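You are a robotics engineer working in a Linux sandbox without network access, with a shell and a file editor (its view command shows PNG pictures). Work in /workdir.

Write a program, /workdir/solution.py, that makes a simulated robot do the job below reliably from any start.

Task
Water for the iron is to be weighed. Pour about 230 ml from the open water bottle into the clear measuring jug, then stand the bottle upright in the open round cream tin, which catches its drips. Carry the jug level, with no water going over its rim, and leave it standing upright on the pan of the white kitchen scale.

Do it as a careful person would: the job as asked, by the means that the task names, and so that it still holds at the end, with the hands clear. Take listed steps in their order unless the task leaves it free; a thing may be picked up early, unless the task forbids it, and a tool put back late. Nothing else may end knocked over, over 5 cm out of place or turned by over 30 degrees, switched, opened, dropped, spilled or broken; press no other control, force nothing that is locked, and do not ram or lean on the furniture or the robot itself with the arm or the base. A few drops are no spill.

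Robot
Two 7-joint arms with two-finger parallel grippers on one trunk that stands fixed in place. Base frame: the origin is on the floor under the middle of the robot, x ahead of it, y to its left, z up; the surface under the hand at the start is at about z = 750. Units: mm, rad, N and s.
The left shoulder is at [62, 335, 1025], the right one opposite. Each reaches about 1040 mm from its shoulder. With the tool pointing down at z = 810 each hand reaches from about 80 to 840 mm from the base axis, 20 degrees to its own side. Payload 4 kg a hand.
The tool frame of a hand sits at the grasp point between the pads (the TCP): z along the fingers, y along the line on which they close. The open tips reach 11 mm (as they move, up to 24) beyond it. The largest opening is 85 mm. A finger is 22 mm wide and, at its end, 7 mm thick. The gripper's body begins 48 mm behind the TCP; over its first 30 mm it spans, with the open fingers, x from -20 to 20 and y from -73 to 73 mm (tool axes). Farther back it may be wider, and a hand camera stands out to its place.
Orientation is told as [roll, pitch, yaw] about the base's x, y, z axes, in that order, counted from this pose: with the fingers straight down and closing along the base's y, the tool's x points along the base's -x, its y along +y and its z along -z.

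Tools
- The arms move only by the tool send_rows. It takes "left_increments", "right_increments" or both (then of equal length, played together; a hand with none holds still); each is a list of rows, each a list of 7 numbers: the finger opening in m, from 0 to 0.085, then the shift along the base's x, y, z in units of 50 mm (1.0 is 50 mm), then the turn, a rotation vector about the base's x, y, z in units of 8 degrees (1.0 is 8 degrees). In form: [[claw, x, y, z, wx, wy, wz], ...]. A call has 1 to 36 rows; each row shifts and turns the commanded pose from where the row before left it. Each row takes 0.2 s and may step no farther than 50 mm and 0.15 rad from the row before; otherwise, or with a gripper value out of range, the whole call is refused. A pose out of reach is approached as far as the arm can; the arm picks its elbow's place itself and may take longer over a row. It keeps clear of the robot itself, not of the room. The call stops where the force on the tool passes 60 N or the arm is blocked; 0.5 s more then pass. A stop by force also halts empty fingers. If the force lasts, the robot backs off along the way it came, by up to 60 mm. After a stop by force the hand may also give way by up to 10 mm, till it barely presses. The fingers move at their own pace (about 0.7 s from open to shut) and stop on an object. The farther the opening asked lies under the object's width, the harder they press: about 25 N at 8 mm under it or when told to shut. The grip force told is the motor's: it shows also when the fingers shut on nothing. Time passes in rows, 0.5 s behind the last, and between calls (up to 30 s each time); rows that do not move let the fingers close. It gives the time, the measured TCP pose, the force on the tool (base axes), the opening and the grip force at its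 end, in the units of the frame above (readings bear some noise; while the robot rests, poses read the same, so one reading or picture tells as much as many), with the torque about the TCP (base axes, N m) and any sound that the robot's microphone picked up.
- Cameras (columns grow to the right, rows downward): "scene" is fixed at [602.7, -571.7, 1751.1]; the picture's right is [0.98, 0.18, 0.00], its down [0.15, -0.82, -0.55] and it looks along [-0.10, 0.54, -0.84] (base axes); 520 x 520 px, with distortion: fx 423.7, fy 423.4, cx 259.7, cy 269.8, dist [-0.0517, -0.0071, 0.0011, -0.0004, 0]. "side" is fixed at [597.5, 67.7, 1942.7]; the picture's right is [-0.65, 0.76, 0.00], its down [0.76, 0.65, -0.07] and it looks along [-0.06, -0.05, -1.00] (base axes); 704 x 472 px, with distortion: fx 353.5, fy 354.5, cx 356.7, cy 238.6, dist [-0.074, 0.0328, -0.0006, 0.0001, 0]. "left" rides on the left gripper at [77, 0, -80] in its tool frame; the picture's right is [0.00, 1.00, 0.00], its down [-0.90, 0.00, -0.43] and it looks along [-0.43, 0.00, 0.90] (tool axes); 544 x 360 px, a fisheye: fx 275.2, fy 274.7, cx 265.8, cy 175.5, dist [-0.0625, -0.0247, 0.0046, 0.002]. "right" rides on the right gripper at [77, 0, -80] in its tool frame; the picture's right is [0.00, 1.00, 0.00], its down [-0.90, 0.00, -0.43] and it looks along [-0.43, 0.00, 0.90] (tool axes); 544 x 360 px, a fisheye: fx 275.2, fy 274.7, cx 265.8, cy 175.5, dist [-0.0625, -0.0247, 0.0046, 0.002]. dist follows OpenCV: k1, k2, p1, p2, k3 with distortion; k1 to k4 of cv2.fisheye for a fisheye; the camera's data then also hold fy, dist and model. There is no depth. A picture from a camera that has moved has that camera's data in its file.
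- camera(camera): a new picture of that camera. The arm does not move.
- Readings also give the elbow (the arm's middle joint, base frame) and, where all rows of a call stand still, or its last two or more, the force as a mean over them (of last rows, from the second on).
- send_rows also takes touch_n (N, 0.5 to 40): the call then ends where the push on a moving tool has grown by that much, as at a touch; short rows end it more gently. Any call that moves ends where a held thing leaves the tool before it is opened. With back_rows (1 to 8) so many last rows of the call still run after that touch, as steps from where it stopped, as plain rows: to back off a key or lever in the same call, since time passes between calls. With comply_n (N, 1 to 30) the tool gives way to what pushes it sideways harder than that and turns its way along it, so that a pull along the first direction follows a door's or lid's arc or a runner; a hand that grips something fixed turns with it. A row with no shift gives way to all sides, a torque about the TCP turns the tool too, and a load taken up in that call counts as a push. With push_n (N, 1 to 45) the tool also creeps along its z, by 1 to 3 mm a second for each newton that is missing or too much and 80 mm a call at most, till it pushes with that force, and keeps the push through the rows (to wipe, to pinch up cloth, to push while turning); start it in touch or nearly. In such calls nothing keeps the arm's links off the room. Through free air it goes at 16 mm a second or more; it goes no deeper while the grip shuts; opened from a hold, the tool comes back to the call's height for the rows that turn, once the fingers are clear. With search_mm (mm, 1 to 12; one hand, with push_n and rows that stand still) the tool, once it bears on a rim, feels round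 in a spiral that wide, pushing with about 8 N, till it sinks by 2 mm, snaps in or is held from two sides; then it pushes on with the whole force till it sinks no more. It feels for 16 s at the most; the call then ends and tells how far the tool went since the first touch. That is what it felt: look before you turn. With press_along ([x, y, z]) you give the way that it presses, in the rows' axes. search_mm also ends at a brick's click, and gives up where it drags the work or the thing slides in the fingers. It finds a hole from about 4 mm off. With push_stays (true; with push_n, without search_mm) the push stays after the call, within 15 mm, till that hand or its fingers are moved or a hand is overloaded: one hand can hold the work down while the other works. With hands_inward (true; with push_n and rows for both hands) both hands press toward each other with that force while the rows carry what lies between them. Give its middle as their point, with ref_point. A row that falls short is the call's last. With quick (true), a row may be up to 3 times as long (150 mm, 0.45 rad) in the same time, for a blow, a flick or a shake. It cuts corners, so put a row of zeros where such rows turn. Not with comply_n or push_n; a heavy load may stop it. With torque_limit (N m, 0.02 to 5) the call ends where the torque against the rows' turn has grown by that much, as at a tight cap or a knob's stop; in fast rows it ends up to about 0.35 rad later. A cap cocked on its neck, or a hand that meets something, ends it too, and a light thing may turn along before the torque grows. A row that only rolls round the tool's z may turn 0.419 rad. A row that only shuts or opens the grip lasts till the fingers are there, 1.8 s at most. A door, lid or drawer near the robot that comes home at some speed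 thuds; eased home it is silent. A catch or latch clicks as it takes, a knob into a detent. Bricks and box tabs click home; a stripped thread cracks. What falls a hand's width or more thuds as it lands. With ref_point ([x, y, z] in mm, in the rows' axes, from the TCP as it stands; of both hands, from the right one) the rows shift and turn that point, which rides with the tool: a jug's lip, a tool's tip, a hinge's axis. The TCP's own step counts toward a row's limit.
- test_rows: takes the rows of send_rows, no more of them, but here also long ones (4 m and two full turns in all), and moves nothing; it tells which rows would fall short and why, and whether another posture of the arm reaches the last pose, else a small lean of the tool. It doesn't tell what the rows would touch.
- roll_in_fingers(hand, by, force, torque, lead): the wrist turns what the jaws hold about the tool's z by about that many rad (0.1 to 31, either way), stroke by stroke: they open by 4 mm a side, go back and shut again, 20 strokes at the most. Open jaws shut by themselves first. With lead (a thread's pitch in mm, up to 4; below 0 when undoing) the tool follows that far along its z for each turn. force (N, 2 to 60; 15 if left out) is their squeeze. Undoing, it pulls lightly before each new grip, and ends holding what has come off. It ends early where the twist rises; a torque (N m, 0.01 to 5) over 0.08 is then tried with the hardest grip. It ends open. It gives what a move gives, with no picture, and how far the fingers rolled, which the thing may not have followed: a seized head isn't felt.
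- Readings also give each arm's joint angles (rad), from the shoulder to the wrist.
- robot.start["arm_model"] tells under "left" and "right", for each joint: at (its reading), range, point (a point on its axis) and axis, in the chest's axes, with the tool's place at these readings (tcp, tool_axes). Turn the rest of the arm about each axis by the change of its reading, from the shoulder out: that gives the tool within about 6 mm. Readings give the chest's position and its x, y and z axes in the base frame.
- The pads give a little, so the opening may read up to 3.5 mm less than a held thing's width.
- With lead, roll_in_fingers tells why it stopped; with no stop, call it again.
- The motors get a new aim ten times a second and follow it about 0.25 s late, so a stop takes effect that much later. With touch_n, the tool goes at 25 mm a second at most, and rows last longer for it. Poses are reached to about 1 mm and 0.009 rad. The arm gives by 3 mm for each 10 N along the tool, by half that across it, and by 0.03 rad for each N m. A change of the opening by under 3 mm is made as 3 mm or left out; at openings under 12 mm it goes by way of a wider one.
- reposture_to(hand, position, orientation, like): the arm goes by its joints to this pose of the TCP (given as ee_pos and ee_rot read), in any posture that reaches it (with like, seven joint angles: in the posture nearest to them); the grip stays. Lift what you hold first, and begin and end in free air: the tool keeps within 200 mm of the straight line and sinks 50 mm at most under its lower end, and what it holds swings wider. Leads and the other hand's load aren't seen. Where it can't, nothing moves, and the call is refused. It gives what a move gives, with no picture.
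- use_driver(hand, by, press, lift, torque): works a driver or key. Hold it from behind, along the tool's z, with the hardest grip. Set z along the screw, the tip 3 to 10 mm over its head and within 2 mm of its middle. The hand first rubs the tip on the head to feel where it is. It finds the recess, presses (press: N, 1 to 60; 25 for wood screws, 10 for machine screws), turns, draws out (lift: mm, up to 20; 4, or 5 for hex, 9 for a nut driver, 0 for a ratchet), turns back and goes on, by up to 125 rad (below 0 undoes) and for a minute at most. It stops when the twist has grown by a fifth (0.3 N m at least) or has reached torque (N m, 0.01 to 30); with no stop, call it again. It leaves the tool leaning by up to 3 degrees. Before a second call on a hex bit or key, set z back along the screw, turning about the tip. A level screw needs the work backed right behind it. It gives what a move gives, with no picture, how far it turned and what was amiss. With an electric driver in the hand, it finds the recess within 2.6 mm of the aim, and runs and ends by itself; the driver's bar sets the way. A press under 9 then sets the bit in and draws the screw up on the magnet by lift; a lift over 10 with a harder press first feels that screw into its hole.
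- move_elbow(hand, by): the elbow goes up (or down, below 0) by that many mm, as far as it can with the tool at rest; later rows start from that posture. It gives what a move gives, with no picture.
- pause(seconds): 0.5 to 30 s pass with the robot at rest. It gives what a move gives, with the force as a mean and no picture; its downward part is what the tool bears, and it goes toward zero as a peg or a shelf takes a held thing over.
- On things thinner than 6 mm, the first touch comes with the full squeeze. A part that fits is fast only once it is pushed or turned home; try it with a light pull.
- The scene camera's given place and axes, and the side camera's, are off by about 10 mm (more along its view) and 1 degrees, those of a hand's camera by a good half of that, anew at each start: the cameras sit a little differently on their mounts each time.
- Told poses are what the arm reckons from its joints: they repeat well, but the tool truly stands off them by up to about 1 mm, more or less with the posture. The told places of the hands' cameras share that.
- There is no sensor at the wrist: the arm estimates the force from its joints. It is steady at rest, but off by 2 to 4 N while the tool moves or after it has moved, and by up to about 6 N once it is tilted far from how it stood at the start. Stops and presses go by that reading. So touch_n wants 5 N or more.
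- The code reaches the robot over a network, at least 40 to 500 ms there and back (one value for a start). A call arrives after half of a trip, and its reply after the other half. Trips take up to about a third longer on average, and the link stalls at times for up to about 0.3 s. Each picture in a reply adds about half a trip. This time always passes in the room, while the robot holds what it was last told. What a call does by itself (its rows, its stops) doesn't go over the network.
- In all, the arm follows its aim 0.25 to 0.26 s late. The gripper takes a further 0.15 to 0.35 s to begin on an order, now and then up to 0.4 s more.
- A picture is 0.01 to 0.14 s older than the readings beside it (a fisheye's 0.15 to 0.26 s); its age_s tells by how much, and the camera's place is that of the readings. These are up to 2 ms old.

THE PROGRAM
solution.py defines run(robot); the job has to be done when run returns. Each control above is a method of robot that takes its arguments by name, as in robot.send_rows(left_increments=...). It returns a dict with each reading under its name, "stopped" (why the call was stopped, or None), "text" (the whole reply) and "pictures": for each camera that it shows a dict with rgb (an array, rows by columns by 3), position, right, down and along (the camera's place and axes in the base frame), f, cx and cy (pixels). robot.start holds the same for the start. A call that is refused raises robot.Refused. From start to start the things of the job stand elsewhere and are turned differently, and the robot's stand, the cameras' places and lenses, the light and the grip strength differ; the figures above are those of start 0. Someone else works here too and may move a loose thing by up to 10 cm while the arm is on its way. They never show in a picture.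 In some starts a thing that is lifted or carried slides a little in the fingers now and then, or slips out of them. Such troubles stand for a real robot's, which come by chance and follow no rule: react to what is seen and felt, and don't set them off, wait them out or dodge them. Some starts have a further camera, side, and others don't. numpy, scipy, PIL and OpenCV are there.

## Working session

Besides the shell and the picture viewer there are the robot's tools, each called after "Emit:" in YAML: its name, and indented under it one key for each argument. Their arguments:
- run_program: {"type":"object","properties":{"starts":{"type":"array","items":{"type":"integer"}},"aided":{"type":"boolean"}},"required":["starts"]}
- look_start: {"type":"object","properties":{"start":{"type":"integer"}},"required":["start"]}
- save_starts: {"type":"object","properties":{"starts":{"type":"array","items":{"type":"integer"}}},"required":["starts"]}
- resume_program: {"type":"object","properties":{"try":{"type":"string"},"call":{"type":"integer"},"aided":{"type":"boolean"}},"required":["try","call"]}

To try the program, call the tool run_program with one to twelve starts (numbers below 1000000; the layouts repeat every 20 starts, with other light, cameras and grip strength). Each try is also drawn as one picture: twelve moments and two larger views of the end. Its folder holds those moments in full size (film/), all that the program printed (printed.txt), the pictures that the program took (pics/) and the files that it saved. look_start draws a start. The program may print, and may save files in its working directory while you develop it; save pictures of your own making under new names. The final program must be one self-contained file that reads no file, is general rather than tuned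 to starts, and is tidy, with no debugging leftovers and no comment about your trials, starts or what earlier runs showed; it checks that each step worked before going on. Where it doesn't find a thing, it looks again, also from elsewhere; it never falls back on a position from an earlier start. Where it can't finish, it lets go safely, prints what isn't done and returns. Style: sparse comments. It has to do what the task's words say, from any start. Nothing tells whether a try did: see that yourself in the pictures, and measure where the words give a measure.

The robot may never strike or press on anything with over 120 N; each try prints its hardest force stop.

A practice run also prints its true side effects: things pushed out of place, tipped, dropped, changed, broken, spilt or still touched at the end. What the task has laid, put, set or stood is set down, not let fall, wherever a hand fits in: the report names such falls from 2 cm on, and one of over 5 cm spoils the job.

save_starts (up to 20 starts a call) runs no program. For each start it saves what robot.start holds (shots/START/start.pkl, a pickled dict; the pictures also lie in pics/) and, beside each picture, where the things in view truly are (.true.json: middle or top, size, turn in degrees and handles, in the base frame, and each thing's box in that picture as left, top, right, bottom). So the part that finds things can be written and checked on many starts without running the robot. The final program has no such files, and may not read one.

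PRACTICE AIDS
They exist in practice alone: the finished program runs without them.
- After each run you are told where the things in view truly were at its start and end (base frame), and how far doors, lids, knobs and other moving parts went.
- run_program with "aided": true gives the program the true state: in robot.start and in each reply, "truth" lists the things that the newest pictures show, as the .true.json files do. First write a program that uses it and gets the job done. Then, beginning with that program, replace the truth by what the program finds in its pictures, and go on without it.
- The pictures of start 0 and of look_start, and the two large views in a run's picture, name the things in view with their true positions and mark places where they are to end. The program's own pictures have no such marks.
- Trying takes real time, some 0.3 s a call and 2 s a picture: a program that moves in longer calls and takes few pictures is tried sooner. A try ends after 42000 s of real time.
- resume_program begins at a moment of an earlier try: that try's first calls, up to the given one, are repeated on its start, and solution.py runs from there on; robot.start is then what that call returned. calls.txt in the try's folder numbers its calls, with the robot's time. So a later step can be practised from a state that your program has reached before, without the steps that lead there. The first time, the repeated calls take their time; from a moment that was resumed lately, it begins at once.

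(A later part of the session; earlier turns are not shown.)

Emit:
run_program:
  starts: [1,3,5,7,8,9,10,13]
  aided: true

```text
start 1: the program ran to its end; ended at 28 s after 21 calls; force stops 0; side effects: none; picture: runs/007_start1/film.png
truly, at the start (base frame, mm): water bottle middle [439.0, 43.0, 856.0], turned 2.0 degrees; measuring jug middle [273.0, 175.0, 822.0], turned 102.0 degrees; button tin top [818.0, 129.0, 754.0], turned 180.0 degrees; kitchen scale pan top [328.0, -170.0, 768.0], turned -90.0 degrees; kitchen scale middle [310.0, -170.0, 759.0], turned -90.0 degrees; top dotted square middle [566.0, -142.0, 755.0], its own corners [[428.0, -56.0, 754.0], [460.0, -257.0, 755.0], [700.0, -232.0, 755.0], [679.0, -25.0, 753.0]], 100% lying open; dotted square middle [565.0, -137.0, 753.0], its own corners [[444.0, -35.0, 752.0], [463.0, -263.0, 754.0], [700.0, -238.0, 753.0], [653.0, -14.0, 752.0]], 100% lying open; dotted square middle [567.0, -145.0, 754.0], its own corners [[430.0, -57.0, 753.0], [460.0, -261.0, 754.0], [701.0, -237.0, 754.0], [678.0, -26.0, 752.0]], 100% lying open; dotted square middle [565.0, -138.0, 752.0], its own corners [[444.0, -34.0, 751.0], [467.0, -268.0, 752.0], [703.0, -238.0, 752.0], [648.0, -11.0, 751.0]], 100% lying open; dotted square middle [567.0, -147.0, 753.0], its own corners [[429.0, -55.0, 751.0], [460.0, -267.0, 753.0], [702.0, -240.0, 753.0], [678.0, -25.0, 751.0]], 100% lying open; dotted square middle [566.0, -148.0, 752.0], its own corners [[429.0, -57.0, 751.0], [458.0, -271.0, 752.0], [698.0, -240.0, 751.0], [677.0, -26.0, 751.0]], 100% lying open; dotted square middle [565.0, -134.0, 751.0], its own corners [[443.0, -30.0, 750.0], [466.0, -265.0, 751.0], [702.0, -233.0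, 751.0], [651.0, -8.0, 750.0]], 100% lying open; kitchen scale tare button middle [224.0, -225.0, 769.0], slid to -0.0 (shut 0.0, open 2.0)
truly, at the end (base frame, mm): water bottle middle [439.0, 43.0, 856.0], turned 2.0 degrees; measuring jug middle [273.0, 175.0, 822.0], turned 102.0 degrees; button tin top [818.0, 129.0, 754.0], turned 180.0 degrees; kitchen scale pan top [328.0, -170.0, 768.0], turned -90.0 degrees; lid middle [620.0, 200.0, 756.0], turned -90.0 degrees; top dotted square middle [566.0, -142.0, 755.0], its own corners [[428.0, -56.0, 754.0], [460.0, -257.0, 755.0], [700.0, -232.0, 755.0], [679.0, -25.0, 753.0]], 100% lying open; dotted square middle [565.0, -137.0, 753.0], its own corners [[444.0, -35.0, 752.0], [463.0, -263.0, 754.0], [700.0, -238.0, 753.0], [653.0, -14.0, 752.0]], 100% lying open; dotted square middle [567.0, -145.0, 754.0], its own corners [[430.0, -57.0, 753.0], [460.0, -261.0, 754.0], [701.0, -237.0, 754.0], [678.0, -26.0, 752.0]], 100% lying open; dotted square middle [565.0, -138.0, 752.0], its own corners [[444.0, -34.0, 751.0], [467.0, -268.0, 752.0], [703.0, -238.0, 752.0], [648.0, -11.0, 751.0]], 100% lying open; dotted square middle [565.0, -134.0, 751.0], its own corners [[443.0, -30.0, 750.0], [466.0, -265.0, 751.0], [702.0, -233.0, 751.0], [651.0, -8.0, 750.0]], 100% lying open; dotted square middle [567.0, -147.0, 753.0], its own corners [[429.0, -55.0, 751.0], [460.0, -267.0, 753.0], [702.0, -240.0, 753.0], [678.0, -25.0, 751.0]], 100% lying open; dotted square middle [566.0, -148.0, 752.0], its own corners [[429.0, -57.0, 751.0], [458.0, -271.0, 752.0], [698.0, -240.0, 751.0], [677.0, -26.0, 751.0]], 100% lying open; dotted square middle [566.0, -147.0, 750.0], its own corners [[431.0, -54.0, 750.0], [457.0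, -269.0, 750.0], [701.0, -241.0, 750.0], [676.0, -24.0, 750.0]], 100% lying open; kitchen scale middle [310.0, -170.0, 759.0], turned -90.0 degrees; button tin middle [818.0, 129.0, 792.0], turned 180.0 degrees; kitchen scale tare button middle [224.0, -225.0, 769.0], slid to -0.0 (shut 0.0, open 2.0)
truly, parts that move: kitchen scale tare button slides from 0 (shut) to 2 (open) mm: -0 at the start, -0 to -0 on the way, -0 at the end
TEST {'stopped': None, 'text': 'every row is in reach', 'every row is in reach': '', 'pictures': {}}
TEST {'stopped': None, 'text': 'every row is in reach', 'every row is in reach': '', 'pictures': {}}
TEST {'stopped': None, 'text': 'every row is in reach', 'every row is in reach': '', 'pictures': {}}
TEST {'stopped': None, 'text': 'every row is in reach', 'every row is in reach': '', 'pictures': {}}
TEST {'stopped': None, 'text': 'every row is in reach', 'every row is in reach': '', 'pictures': {}}

start 3: the program ran to its end; ended at 21 s after 21 calls; force stops 0; side effects: none; picture: runs/007_start3/film.png
truly, at the start (base frame, mm): water bottle middle [539.0, -14.0, 856.0], turned -106.0 degrees; measuring jug middle [310.0, 108.0, 822.0], turned 106.0 degrees; button tin top [926.0, 88.0, 754.0], turned -58.0 degrees; kitchen scale pan top [328.0, -220.0, 768.0], turned -90.0 degrees; kitchen scale middle [310.0, -220.0, 759.0], turned -90.0 degrees; top dotted square middle [566.0, -193.0, 755.0], its own corners [[428.0, -106.0, 754.0], [460.0, -307.0, 755.0], [700.0, -282.0, 755.0], [679.0, -75.0, 753.0]], 100% lying open; dotted square middle [565.0, -187.0, 753.0], its own corners [[444.0, -85.0, 752.0], [463.0, -313.0, 754.0], [700.0, -288.0, 753.0], [653.0, -64.0, 752.0]], 100% lying open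; dotted square middle [567.0, -195.0, 754.0], its own corners [[430.0, -107.0, 753.0], [460.0, -311.0, 754.0], [701.0, -287.0, 754.0], [678.0, -76.0, 752.0]], 100% lying open; dotted square middle [565.0, -188.0, 752.0], its own corners [[444.0, -84.0, 751.0], [467.0, -319.0, 752.0], [703.0, -288.0, 752.0], [648.0, -61.0, 751.0]], 100% lying open; dotted square middle [565.0, -184.0, 751.0], its own corners [[443.0, -80.0, 750.0], [466.0, -315.0, 751.0], [702.0, -283.0, 751.0], [651.0, -58.0, 750.0]], 100% lying open; dotted square middle [567.0, -197.0, 753.0], its own corners [[429.0, -105.0, 751.0], [460.0, -317.0, 753.0], [702.0, -291.0, 753.0], [678.0, -75.0, 751.0]], 100% lying open; dotted square middle [566.0, -198.0, 752.0], its own corners [[429.0, -107.0, 751.0], [458.0, -321.0, 752.0], [698.0, -290.0, 751.0], [677.0, -76.0, 751.0]], 100% lying open; lid middle [620.0, 150.0, 756.0], turned -90.0 degrees; kitchen scale tare button middle [224.0, -275.0, 769.0], slid to -0.0 (shut 0.0, open 2.0)
truly, at the end (base frame, mm): water bottle middle [539.0, -14.0, 856.0], turned -106.0 degrees; measuring jug middle [310.0, 108.0, 822.0], turned 106.0 degrees; button tin top [926.0, 88.0, 754.0], turned -58.0 degrees; kitchen scale pan top [328.0, -220.0, 768.0], turned -90.0 degrees; lid middle [620.0, 150.0, 756.0], turned -90.0 degrees; top dotted square middle [566.0, -193.0, 755.0], its own corners [[428.0, -106.0, 754.0], [460.0, -307.0, 755.0], [700.0, -282.0, 755.0], [679.0, -75.0, 753.0]], 100% lying open; dotted square middle [565.0, -187.0, 753.0], its own corners [[444.0, -85.0, 752.0], [463.0, -313.0, 754.0], [700.0, -288.0, 753.0], [653.0, -64.0, 752.0]], 100% lying open; dotted square middle [565.0, -184.0, 751.0], its own corners [[443.0, -80.0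, 750.0], [466.0, -315.0, 751.0], [702.0, -283.0, 751.0], [651.0, -58.0, 750.0]], 100% lying open; dotted square middle [567.0, -195.0, 754.0], its own corners [[430.0, -107.0, 753.0], [460.0, -311.0, 754.0], [701.0, -287.0, 754.0], [678.0, -76.0, 752.0]], 100% lying open; dotted square middle [565.0, -188.0, 752.0], its own corners [[444.0, -84.0, 751.0], [467.0, -319.0, 752.0], [703.0, -288.0, 752.0], [648.0, -61.0, 751.0]], 100% lying open; dotted square middle [567.0, -197.0, 753.0], its own corners [[429.0, -105.0, 751.0], [460.0, -317.0, 753.0], [702.0, -291.0, 753.0], [678.0, -75.0, 751.0]], 100% lying open; dotted square middle [566.0, -198.0, 752.0], its own corners [[429.0, -107.0, 751.0], [458.0, -321.0, 752.0], [698.0, -290.0, 751.0], [677.0, -76.0, 751.0]], 100% lying open; dotted square middle [566.0, -197.0, 750.0], its own corners [[431.0, -104.0, 750.0], [456.0, -319.0, 750.0], [701.0, -292.0, 750.0], [676.0, -74.0, 750.0]], 100% lying open; kitchen scale middle [310.0, -220.0, 759.0], turned -90.0 degrees
truly, parts that move: kitchen scale tare button slides from 0 (shut) to 2 (open) mm: -0 at the start, -0 to -0 on the way, -0 at the end
TEST {'stopped': None, 'text': 'every row is in reach', 'every row is in reach': '', 'pictures': {}}
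TEST {'stopped': None, 'text': 'every row is in reach', 'every row is in reach': '', 'pictures': {}}
TEST {'stopped': None, 'text': 'every row is in reach', 'every row is in reach': '', 'pictures': {}}
TEST {'stopped': None, 'text': 'every row is in reach', 'every row is in reach': '', 'pictures': {}}
TEST {'stopped': None, 'text': 'every row is in reach', 'every row is in reach': '', 'pictures': {}}

start 5: the program ran to its end; ended at 21 s after 21 calls; force stops 0; side effects: none; picture: runs/007_start5/film.png
truly, at the start (base frame, mm): water bottle middle [751.0, 213.0, 856.0], turned 107.0 degrees; measuring jug middle [312.0, 199.0, 822.0], turned 6.0 degrees; button tin top [970.0, 159.0, 754.0], turned 102.0 degrees; kitchen scale pan top [328.0, -120.0, 768.0], turned -90.0 degrees; top dotted square middle [566.0, -93.0, 755.0], its own corners [[428.0, -6.0, 754.0], [460.0, -207.0, 755.0], [700.0, -182.0, 755.0], [679.0, 25.0, 753.0]], 100% lying open; dotted square middle [567.0, -95.0, 754.0], its own corners [[430.0, -7.0, 753.0], [460.0, -211.0, 754.0], [701.0, -187.0, 754.0], [678.0, 24.0, 752.0]], 100% lying open; dotted square middle [565.0, -87.0, 753.0], its own corners [[444.0, 15.0, 752.0], [463.0, -213.0, 754.0], [700.0, -188.0, 753.0], [653.0, 36.0, 752.0]], 100% lying open; dotted square middle [567.0, -97.0, 753.0], its own corners [[429.0, -5.0, 751.0], [460.0, -217.0, 753.0], [702.0, -191.0, 753.0], [678.0, 25.0, 751.0]], 100% lying open; dotted square middle [565.0, -88.0, 752.0], its own corners [[444.0, 16.0, 751.0], [467.0, -219.0, 752.0], [703.0, -188.0, 752.0], [648.0, 39.0, 751.0]], 100% lying open; kitchen scale middle [310.0, -120.0, 759.0], turned -90.0 degrees; dotted square middle [566.0, -98.0, 752.0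], its own corners [[429.0, -7.0, 751.0], [458.0, -221.0, 752.0], [698.0, -190.0, 751.0], [677.0, 24.0, 751.0]], 100% lying open; dotted square middle [565.0, -84.0, 751.0], its own corners [[443.0, 20.0, 750.0], [466.0, -215.0, 751.0], [702.0, -183.0, 751.0], [651.0, 42.0, 750.0]], 100% lying open; dotted square middle [566.0, -97.0, 750.0], its own corners [[431.0, -4.0, 750.0], [456.0, -219.0, 750.0], [701.0, -192.0, 750.0], [676.0, 26.0, 750.0]], 100% lying open; kitchen scale tare button middle [224.0, -175.0, 769.0], slid to -0.0 (shut 0.0, open 2.0)
truly, at the end (base frame, mm): water bottle middle [751.0, 213.0, 856.0], turned 107.0 degrees; measuring jug middle [312.0, 199.0, 822.0], turned 6.0 degrees; button tin top [970.0, 159.0, 754.0], turned 102.0 degrees; kitchen scale pan top [328.0, -120.0, 768.0], turned -90.0 degrees; lid middle [620.0, 250.0, 756.0], turned -90.0 degrees; top dotted square middle [566.0, -93.0, 755.0], its own corners [[428.0, -6.0, 754.0], [460.0, -207.0, 755.0], [700.0, -182.0, 755.0], [679.0, 25.0, 753.0]], 100% lying open; dotted square middle [565.0, -87.0, 753.0], its own corners [[444.0, 15.0, 752.0], [463.0, -213.0, 754.0], [700.0, -188.0, 753.0], [653.0, 36.0, 752.0]], 100% lying open; dotted square middle [567.0, -95.0, 754.0], its own corners [[430.0, -7.0, 753.0], [460.0, -211.0, 754.0], [701.0, -187.0, 754.0], [678.0, 24.0, 752.0]], 100% lying open; dotted square middle [565.0, -88.0, 752.0], its own corners [[444.0, 16.0, 751.0], [467.0, -219.0, 752.0], [703.0, -188.0, 752.0], [648.0, 39.0, 751.0]], 100% lying open; dotted square middle [567.0, -97.0, 753.0], its own corners [[429.0, -5.0, 751.0], [460.0, -217.0, 753.0], [702.0, -191.0, 753.0], [678.0, 25.0, 751.0]], 100% lying open; dotted square middle [565.0, -84.0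, 751.0], its own corners [[443.0, 20.0, 750.0], [466.0, -215.0, 751.0], [702.0, -183.0, 751.0], [651.0, 42.0, 750.0]], 100% lying open; dotted square middle [566.0, -98.0, 752.0], its own corners [[429.0, -7.0, 751.0], [458.0, -221.0, 752.0], [698.0, -190.0, 751.0], [677.0, 24.0, 751.0]], 100% lying open; dotted square middle [566.0, -97.0, 750.0], its own corners [[431.0, -4.0, 750.0], [456.0, -219.0, 750.0], [701.0, -192.0, 750.0], [676.0, 26.0, 750.0]], 100% lying open; kitchen scale middle [310.0, -120.0, 759.0], turned -90.0 degrees; kitchen scale tare button middle [224.0, -175.0, 769.0], slid to -0.0 (shut 0.0, open 2.0)
truly, parts that move: kitchen scale tare button slides from 0 (shut) to 2 (open) mm: -0 at the start, -0 to -0 on the way, -0 at the end; iron filler flap turns from 0 (shut) to 100 (open) degrees: -0 at the start, -0 to -0 on the way, -0 at the end
TEST {'stopped': None, 'text': 'every row is in reach', 'every row is in reach': '', 'pictures': {}}
TEST {'stopped': None, 'text': 'every row is in reach', 'every row is in reach': '', 'pictures': {}}
TEST {'stopped': None, 'text': 'every row is in reach', 'every row is in reach': '', 'pictures': {}}
TEST {'stopped': None, 'text': 'every row is in reach', 'every row is in reach': '', 'pictures': {}}
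TEST {'stopped': None, 'text': 'every row is in reach', 'every row is in reach': '', 'pictures': {}}

start 7: the program ran to its end; ended at 21 s after 21 calls; force stops 0; side effects: none; picture: runs/007_start7/film.png
truly, at the start (base frame, mm): water bottle middle [549.0, 146.0, 856.0], turned 65.0 degrees; measuring jug middle [341.0, 67.0, 822.0], turned -83.0 degrees; button tin top [961.0, 106.0, 754.0], turned -1.0 degrees; kitchen scale pan top [328.0, -220.0, 768.0], turned -90.0 degrees; kitchen scale middle [310.0, -220.0, 759.0], turned -90.0 degrees; kitchen scale tare button middle [224.0, -275.0, 769.0], slid to -0.0 (shut 0.0, open 2.0); lid middle [620.0, 150.0, 756.0], turned -90.0 degrees
truly, at the end (base frame, mm): water bottle middle [549.0, 146.0, 856.0], turned 65.0 degrees; measuring jug middle [341.0, 67.0, 822.0], turned -83.0 degrees; button tin top [961.0, 106.0, 754.0], turned -1.0 degrees; kitchen scale pan top [328.0, -220.0, 768.0], turned -90.0 degrees; lid middle [620.0, 150.0, 756.0], turned -90.0 degrees; top dotted square middle [566.0, -193.0, 755.0], its own corners [[428.0, -106.0, 754.0], [460.0, -307.0, 755.0], [700.0, -282.0, 755.0], [679.0, -75.0, 753.0]], 100% lying open; dotted square middle [565.0, -187.0, 753.0], its own corners [[444.0, -85.0, 752.0], [463.0, -313.0, 754.0], [700.0, -288.0, 753.0], [653.0, -64.0, 752.0]], 100% lying open; dotted square middle [565.0, -184.0, 751.0], its own corners [[443.0, -80.0, 750.0], [466.0, -315.0, 751.0], [702.0, -283.0, 751.0], [651.0, -58.0, 750.0]], 100% lying open; dotted square middle [567.0, -195.0, 754.0], its own corners [[430.0, -107.0, 753.0], [460.0, -311.0, 754.0], [701.0, -287.0, 754.0], [678.0, -76.0, 752.0]], 100% lying open; dotted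 square middle [565.0, -188.0, 752.0], its own corners [[444.0, -84.0, 751.0], [467.0, -319.0, 752.0], [703.0, -288.0, 752.0], [648.0, -61.0, 751.0]], 100% lying open; dotted square middle [567.0, -197.0, 753.0], its own corners [[429.0, -105.0, 751.0], [460.0, -317.0, 753.0], [702.0, -291.0, 753.0], [678.0, -75.0, 751.0]], 100% lying open; dotted square middle [566.0, -198.0, 752.0], its own corners [[429.0, -107.0, 751.0], [458.0, -321.0, 752.0], [698.0, -290.0, 751.0], [677.0, -76.0, 751.0]], 100% lying open; dotted square middle [566.0, -197.0, 750.0], its own corners [[431.0, -104.0, 750.0], [456.0, -319.0, 750.0], [701.0, -292.0, 750.0], [676.0, -74.0, 750.0]], 100% lying open; kitchen scale middle [310.0, -220.0, 759.0], turned -90.0 degrees
truly, parts that move: kitchen scale tare button slides from 0 (shut) to 2 (open) mm: -0 at the start, -0 to -0 on the way, -0 at the end
TEST {'stopped': None, 'text': 'every row is in reach', 'every row is in reach': '', 'pictures': {}}
TEST {'stopped': None, 'text': 'every row is in reach', 'every row is in reach': '', 'pictures': {}}
TEST {'stopped': None, 'text': 'every row is in reach', 'every row is in reach': '', 'pictures': {}}
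TEST {'stopped': None, 'text': 'every row is in reach', 'every row is in reach': '', 'pictures': {}}
TEST {'stopped': None, 'text': 'every row is in reach', 'every row is in reach': '', 'pictures': {}}

start 8: the program ran to its end; ended at 23 s after 21 calls; force stops 0; side effects: none; picture: runs/007_start8/film.png
truly, at the start (base frame, mm): water bottle middle [644.0, 55.0, 856.0], turned 30.0 degrees; measuring jug middle [374.0, 54.0, 822.0], turned -168.0 degrees; button tin top [878.0, 134.0, 754.0], turned 122.0 degrees; kitchen scale pan top [378.0, -170.0, 768.0], turned -90.0 degrees; kitchen scale middle [360.0, -170.0, 759.0], turned -90.0 degrees; kitchen scale tare button middle [274.0, -225.0, 769.0], slid to -0.0 (shut 0.0, open 2.0)
truly, at the end (base frame, mm): water bottle middle [644.0, 55.0, 856.0], turned 30.0 degrees; measuring jug middle [374.0, 54.0, 822.0], turned -168.0 degrees; button tin top [878.0, 134.0, 754.0], turned 122.0 degrees; kitchen scale pan top [378.0, -170.0, 768.0], turned -90.0 degrees; lid middle [670.0, 200.0, 756.0], turned -90.0 degrees; kitchen scale middle [360.0, -170.0, 759.0], turned -90.0 degrees; top dotted square middle [616.0, -142.0, 755.0], its own corners [[478.0, -56.0, 754.0], [510.0, -257.0, 755.0], [750.0, -232.0, 755.0], [729.0, -25.0, 753.0]], 100% lying open; dotted square middle [615.0, -137.0, 753.0], its own corners [[494.0, -35.0, 752.0], [513.0, -263.0, 754.0], [750.0, -238.0, 753.0], [703.0, -14.0, 752.0]], 100% lying open; dotted square middle [617.0, -145.0, 754.0], its own corners [[480.0, -57.0, 753.0], [510.0, -261.0, 754.0], [751.0, -237.0, 754.0], [728.0, -26.0, 752.0]], 100% lying open; dotted square middle [615.0, -138.0, 752.0], its own corners [[494.0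, -34.0, 751.0], [517.0, -268.0, 752.0], [753.0, -238.0, 752.0], [698.0, -11.0, 751.0]], 100% lying open; dotted square middle [615.0, -134.0, 751.0], its own corners [[493.0, -30.0, 750.0], [516.0, -265.0, 751.0], [752.0, -233.0, 751.0], [701.0, -8.0, 750.0]], 100% lying open; dotted square middle [617.0, -147.0, 753.0], its own corners [[479.0, -55.0, 751.0], [510.0, -267.0, 753.0], [752.0, -240.0, 753.0], [728.0, -25.0, 751.0]], 100% lying open; dotted square middle [616.0, -148.0, 752.0], its own corners [[479.0, -57.0, 751.0], [508.0, -271.0, 752.0], [748.0, -240.0, 751.0], [727.0, -26.0, 751.0]], 100% lying open; dotted square middle [616.0, -147.0, 750.0], its own corners [[481.0, -54.0, 750.0], [507.0, -269.0, 750.0], [751.0, -241.0, 750.0], [726.0, -24.0, 750.0]], 100% lying open; kitchen scale tare button middle [274.0, -225.0, 769.0], slid to -0.0 (shut 0.0, open 2.0); button tin middle [878.0, 134.0, 792.0], turned 122.0 degrees
truly, parts that move: kitchen scale tare button slides from 0 (shut) to 2 (open) mm: -0 at the start, -0 to -0 on the way, -0 at the end
TEST {'stopped': None, 'text': 'every row is in reach', 'every row is in reach': '', 'pictures': {}}
TEST {'stopped': None, 'text': 'every row is in reach', 'every row is in reach': '', 'pictures': {}}
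TEST {'stopped': None, 'text': 'every row is in reach', 'every row is in reach': '', 'pictures': {}}
TEST {'stopped': None, 'text': 'every row is in reach', 'every row is in reach': '', 'pictures': {}}
TEST {'stopped': None, 'text': 'every row is in reach', 'every row is in reach': '', 'pictures': {}}

start 9: the program ran to its end; ended at 18 s after 21 calls; force stops 0; side effects: none; picture: runs/007_start9/film.png
truly, at the start (base frame, mm): water bottle middle [516.0, 217.0, 856.0], turned -24.0 degrees; measuring jug middle [283.0, 102.0, 822.0], turned 21.0 degrees; button tin top [971.0, 132.0, 754.0], turned 151.0 degrees; kitchen scale pan top [328.0, -170.0, 768.0], turned -90.0 degrees; top dotted square middle [566.0, -143.0, 755.0], its own corners [[428.0, -56.0, 754.0], [460.0, -257.0, 755.0], [700.0, -232.0, 755.0], [679.0, -25.0, 753.0]], 100% lying open; dotted square middle [565.0, -137.0, 753.0], its own corners [[444.0, -35.0, 752.0], [463.0, -263.0, 754.0], [700.0, -238.0, 753.0], [653.0, -14.0, 752.0]], 100% lying open; dotted square middle [567.0, -145.0, 754.0], its own corners [[430.0, -57.0, 753.0], [460.0, -261.0, 754.0], [701.0, -237.0, 754.0], [678.0, -26.0, 752.0]], 100% lying open; dotted square middle [565.0, -138.0, 752.0], its own corners [[444.0, -34.0, 751.0], [467.0, -269.0, 752.0], [703.0, -238.0, 752.0], [648.0, -11.0, 751.0]], 100% lying open; dotted square middle [567.0, -147.0, 753.0], its own corners [[429.0, -55.0, 751.0], [460.0, -267.0, 753.0], [702.0, -241.0, 753.0], [678.0, -25.0, 751.0]], 100% lying open; dotted square middle [565.0, -134.0, 751.0], its own corners [[443.0, -30.0, 750.0], [466.0, -265.0, 751.0], [702.0, -233.0, 751.0], [651.0, -8.0, 750.0]], 100% lying open; dotted square middle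 [566.0, -148.0, 752.0], its own corners [[429.0, -57.0, 751.0], [458.0, -271.0, 752.0], [698.0, -240.0, 751.0], [677.0, -26.0, 751.0]], 100% lying open; kitchen scale middle [310.0, -170.0, 759.0], turned -90.0 degrees; dotted square middle [566.0, -147.0, 750.0], its own corners [[431.0, -54.0, 750.0], [456.0, -269.0, 750.0], [701.0, -242.0, 750.0], [676.0, -24.0, 750.0]], 100% lying open; kitchen scale tare button middle [224.0, -225.0, 769.0], slid to -0.0 (shut 0.0, open 2.0)
truly, at the end (base frame, mm): water bottle middle [516.0, 217.0, 856.0], turned -24.0 degrees; measuring jug middle [283.0, 102.0, 822.0], turned 21.0 degrees; button tin top [971.0, 132.0, 754.0], turned 151.0 degrees; kitchen scale pan top [328.0, -170.0, 768.0], turned -90.0 degrees; lid middle [620.0, 200.0, 756.0], turned -90.0 degrees; top dotted square middle [566.0, -143.0, 755.0], its own corners [[428.0, -56.0, 754.0], [460.0, -257.0, 755.0], [700.0, -232.0, 755.0], [679.0, -25.0, 753.0]], 100% lying open; dotted square middle [565.0, -137.0, 753.0], its own corners [[444.0, -35.0, 752.0], [463.0, -263.0, 754.0], [700.0, -238.0, 753.0], [653.0, -14.0, 752.0]], 100% lying open; dotted square middle [567.0, -145.0, 754.0], its own corners [[430.0, -57.0, 753.0], [460.0, -261.0, 754.0], [701.0, -237.0, 754.0], [678.0, -26.0, 752.0]], 100% lying open; dotted square middle [565.0, -138.0, 752.0], its own corners [[444.0, -34.0, 751.0], [467.0, -269.0, 752.0], [703.0, -238.0, 752.0], [648.0, -11.0, 751.0]], 100% lying open; dotted square middle [565.0, -134.0, 751.0], its own corners [[443.0, -30.0, 750.0], [466.0, -265.0, 751.0], [702.0, -233.0, 751.0], [651.0, -8.0, 750.0]], 100% lying open; dotted square middle [567.0, -147.0, 753.0], its own corners [[429.0, -55.0, 751.0], [460.0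, -267.0, 753.0], [702.0, -241.0, 753.0], [678.0, -25.0, 751.0]], 100% lying open; dotted square middle [566.0, -148.0, 752.0], its own corners [[429.0, -57.0, 751.0], [458.0, -271.0, 752.0], [698.0, -240.0, 751.0], [677.0, -26.0, 751.0]], 100% lying open; dotted square middle [566.0, -147.0, 750.0], its own corners [[431.0, -54.0, 750.0], [456.0, -269.0, 750.0], [701.0, -242.0, 750.0], [676.0, -24.0, 750.0]], 100% lying open; kitchen scale middle [310.0, -170.0, 759.0], turned -90.0 degrees; kitchen scale tare button middle [224.0, -225.0, 769.0], slid to -0.0 (shut 0.0, open 2.0)
truly, parts that move: kitchen scale tare button slides from 0 (shut) to 2 (open) mm: -0 at the start, -0 to -0 on the way, -0 at the end
TEST {'stopped': None, 'text': 'every row is in reach', 'every row is in reach': '', 'pictures': {}}
TEST {'stopped': None, 'text': 'every row is in reach', 'every row is in reach': '', 'pictures': {}}
TEST {'stopped': None, 'text': 'every row is in reach', 'every row is in reach': '', 'pictures': {}}
TEST {'stopped': None, 'text': 'every row is in reach', 'every row is in reach': '', 'pictures': {}}
TEST {'stopped': None, 'text': 'every row is in reach', 'every row is in reach': '', 'pictures': {}}

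start 10: the program ran to its end; ended at 34 s after 21 calls; force stops 0; side effects: none; picture: runs/007_start10/film.png
truly, at the start (base frame, mm): water bottle middle [551.0, 196.0, 856.0], turned 9.0 degrees; measuring jug middle [340.0, 255.0, 822.0], turned 65.0 degrees; button tin top [1013.0, 297.0, 754.0], turned -131.0 degrees; kitchen scale pan top [328.0, -20.0, 768.0], turned -90.0 degrees; top dotted square middle [566.0, 7.0, 755.0], its own corners [[428.0, 94.0, 754.0], [460.0, -107.0, 755.0], [700.0, -82.0, 755.0], [679.0, 125.0, 753.0]], 100% lying open; dotted square middle [567.0, 5.0, 754.0], its own corners [[430.0, 93.0, 753.0], [460.0, -111.0, 754.0], [701.0, -87.0, 754.0], [678.0, 124.0, 752.0]], 100% lying open; dotted square middle [565.0, 13.0, 753.0], its own corners [[444.0, 115.0, 752.0], [463.0, -113.0, 754.0], [700.0, -88.0, 753.0], [653.0, 136.0, 752.0]], 100% lying open; dotted square middle [567.0, 3.0, 753.0], its own corners [[429.0, 95.0, 751.0], [460.0, -117.0, 753.0], [702.0, -91.0, 753.0], [678.0, 125.0, 751.0]], 100% lying open; dotted square middle [565.0, 12.0, 752.0], its own corners [[444.0, 116.0, 751.0], [467.0, -119.0, 752.0], [703.0, -88.0, 752.0], [648.0, 139.0, 751.0]], 100% lying open; dotted square middle [566.0, 2.0, 752.0], its own corners [[429.0, 93.0, 751.0], [458.0, -121.0, 752.0], [698.0, -90.0, 751.0], [677.0, 124.0, 751.0]], 100% lying open; dotted square middle [565.0, 16.0, 751.0], its own corners [[443.0, 120.0, 750.0], [466.0, -115.0, 751.0], [702.0, -83.0, 751.0], [651.0, 142.0, 750.0]], 100% lying open; dotted square middle [566.0, 3.0, 750.0], its own corners [[431.0, 96.0, 750.0], [457.0, -119.0, 750.0], [701.0, -92.0, 750.0], [676.0, 126.0, 750.0]], 100% lying open; kitchen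 scale middle [310.0, -20.0, 759.0], turned -90.0 degrees; kitchen scale tare button middle [224.0, -75.0, 769.0], slid to -0.0 (shut 0.0, open 2.0)
truly, at the end (base frame, mm): water bottle middle [551.0, 196.0, 856.0], turned 9.0 degrees; measuring jug middle [340.0, 255.0, 822.0], turned 65.0 degrees; button tin top [1013.0, 297.0, 754.0], turned -131.0 degrees; kitchen scale pan top [328.0, -20.0, 768.0], turned -90.0 degrees; lid middle [620.0, 350.0, 756.0], turned -90.0 degrees; top dotted square middle [566.0, 7.0, 755.0], its own corners [[428.0, 94.0, 754.0], [460.0, -107.0, 755.0], [700.0, -82.0, 755.0], [679.0, 125.0, 753.0]], 100% lying open; dotted square middle [567.0, 5.0, 754.0], its own corners [[430.0, 93.0, 753.0], [460.0, -111.0, 754.0], [701.0, -87.0, 754.0], [678.0, 124.0, 752.0]], 100% lying open; dotted square middle [565.0, 13.0, 753.0], its own corners [[444.0, 115.0, 752.0], [463.0, -113.0, 754.0], [700.0, -88.0, 753.0], [653.0, 136.0, 752.0]], 100% lying open; dotted square middle [567.0, 3.0, 753.0], its own corners [[429.0, 95.0, 751.0], [460.0, -117.0, 753.0], [702.0, -91.0, 753.0], [678.0, 125.0, 751.0]], 100% lying open; dotted square middle [566.0, 2.0, 752.0], its own corners [[429.0, 93.0, 751.0], [458.0, -121.0, 752.0], [698.0, -90.0, 751.0], [677.0, 124.0, 751.0]], 100% lying open; dotted square middle [565.0, 12.0, 752.0], its own corners [[444.0, 116.0, 751.0], [467.0, -119.0, 752.0], [703.0, -88.0, 752.0], [648.0, 139.0, 751.0]], 100% lying open; dotted square middle [566.0, 3.0, 750.0], its own corners [[431.0, 96.0, 750.0], [457.0, -119.0, 750.0], [701.0, -92.0, 750.0], [676.0, 126.0, 750.0]], 100% lying open; dotted square middle [565.0, 16.0, 751.0], its own corners [[443.0, 120.0, 750.0], [466.0, -115.0, 751.0], [702.0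, -83.0, 751.0], [651.0, 142.0, 750.0]], 100% lying open; kitchen scale middle [310.0, -20.0, 759.0], turned -90.0 degrees; kitchen scale tare button middle [224.0, -75.0, 769.0], slid to -0.0 (shut 0.0, open 2.0)
truly, parts that move: kitchen scale tare button slides from 0 (shut) to 2 (open) mm: -0 at the start, -0 to -0 on the way, -0 at the end; iron filler flap turns from 0 (shut) to 100 (open) degrees: -0 at the start, -0 to -0 on the way, -0 at the end; iron steam knob turns from 0 (shut) to 90 (open) degrees: 0 at the start, 0 to 0 on the way, 0 at the end; iron spray button slides from 0 (shut) to 5 (open) mm: -0 at the start, -0 to -0 on the way, -0 at the end; iron steam button slides from 0 (shut) to 5 (open) mm: -0 at the start, -0 to -0 on the way, -0 at the end
TEST {'stopped': None, 'text': 'every row is in reach', 'every row is in reach': '', 'pictures': {}}
TEST {'stopped': None, 'text': 'every row is in reach', 'every row is in reach': '', 'pictures': {}}
TEST {'stopped': None, 'text': 'every row is in reach', 'every row is in reach': '', 'pictures': {}}
TEST {'stopped': None, 'text': 'every row is in reach', 'every row is in reach': '', 'pictures': {}}
TEST {'stopped': None, 'text': 'every row is in reach', 'every row is in reach': '', 'pictures': {}}

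start 13: the program ran to its end; ended at 20 s after 21 calls; force stops 0; side effects: none; picture: runs/007_start13/film.png
truly, at the start (base frame, mm): water bottle middle [586.0, 62.0, 856.0], turned -13.0 degrees; measuring jug middle [450.0, 98.0, 822.0], turned -75.0 degrees; button tin top [940.0, 118.0, 754.0], turned -85.0 degrees; kitchen scale pan top [378.0, -170.0, 768.0], turned -90.0 degrees; kitchen scale middle [360.0, -170.0, 759.0], turned -90.0 degrees; kitchen scale tare button middle [274.0, -225.0, 769.0], slid to -0.0 (shut 0.0, open 2.0)
truly, at the end (base frame, mm): water bottle middle [586.0, 62.0, 856.0], turned -13.0 degrees; measuring jug middle [450.0, 98.0, 822.0], turned -75.0 degrees; button tin top [940.0, 118.0, 754.0], turned -85.0 degrees; kitchen scale pan top [378.0, -170.0, 768.0], turned -90.0 degrees; lid middle [670.0, 200.0, 756.0], turned -90.0 degrees; kitchen scale middle [360.0, -170.0, 759.0], turned -90.0 degrees; top dotted square middle [616.0, -143.0, 755.0], its own corners [[478.0, -56.0, 754.0], [510.0, -257.0, 755.0], [750.0, -232.0, 755.0], [729.0, -25.0, 753.0]], 100% lying open; dotted square middle [615.0, -137.0, 753.0], its own corners [[494.0, -35.0, 752.0], [513.0, -263.0, 754.0], [750.0, -238.0, 753.0], [703.0, -14.0, 752.0]], 100% lying open; dotted square middle [617.0, -145.0, 754.0], its own corners [[480.0, -57.0, 753.0], [510.0, -261.0, 754.0], [751.0, -237.0, 754.0], [728.0, -26.0, 752.0]], 100% lying open; dotted square middle [615.0, -138.0, 752.0], its own corners [[494.0, -34.0, 751.0], [517.0, -269.0, 752.0], [753.0, -238.0, 752.0], [698.0, -11.0, 751.0]], 100% lying open; dotted square middle [615.0, -134.0, 751.0], its own corners [[493.0, -30.0, 750.0], [516.0, -265.0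, 751.0], [752.0, -233.0, 751.0], [701.0, -8.0, 750.0]], 100% lying open; dotted square middle [617.0, -147.0, 753.0], its own corners [[479.0, -55.0, 751.0], [510.0, -267.0, 753.0], [752.0, -241.0, 753.0], [728.0, -25.0, 751.0]], 100% lying open; dotted square middle [616.0, -148.0, 752.0], its own corners [[479.0, -57.0, 751.0], [508.0, -271.0, 752.0], [748.0, -240.0, 751.0], [727.0, -26.0, 751.0]], 100% lying open; dotted square middle [616.0, -147.0, 750.0], its own corners [[481.0, -54.0, 750.0], [506.0, -269.0, 750.0], [751.0, -242.0, 750.0], [726.0, -24.0, 750.0]], 100% lying open; kitchen scale tare button middle [274.0, -225.0, 769.0], slid to -0.0 (shut 0.0, open 2.0)
truly, parts that move: kitchen scale tare button slides from 0 (shut) to 2 (open) mm: -0 at the start, -0 to -0 on the way, -0 at the end
TEST {'stopped': None, 'text': 'every row is in reach', 'every row is in reach': '', 'pictures': {}}
TEST {'stopped': None, 'text': 'every row is in reach', 'every row is in reach': '', 'pictures': {}}
TEST {'stopped': None, 'text': 'every row is in reach', 'every row is in reach': '', 'pictures': {}}
TEST {'stopped': None, 'text': 'every row is in reach', 'every row is in reach': '', 'pictures': {}}
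TEST {'stopped': None, 'text': 'every row is in reach', 'every row is in reach': '', 'pictures': {}}
```

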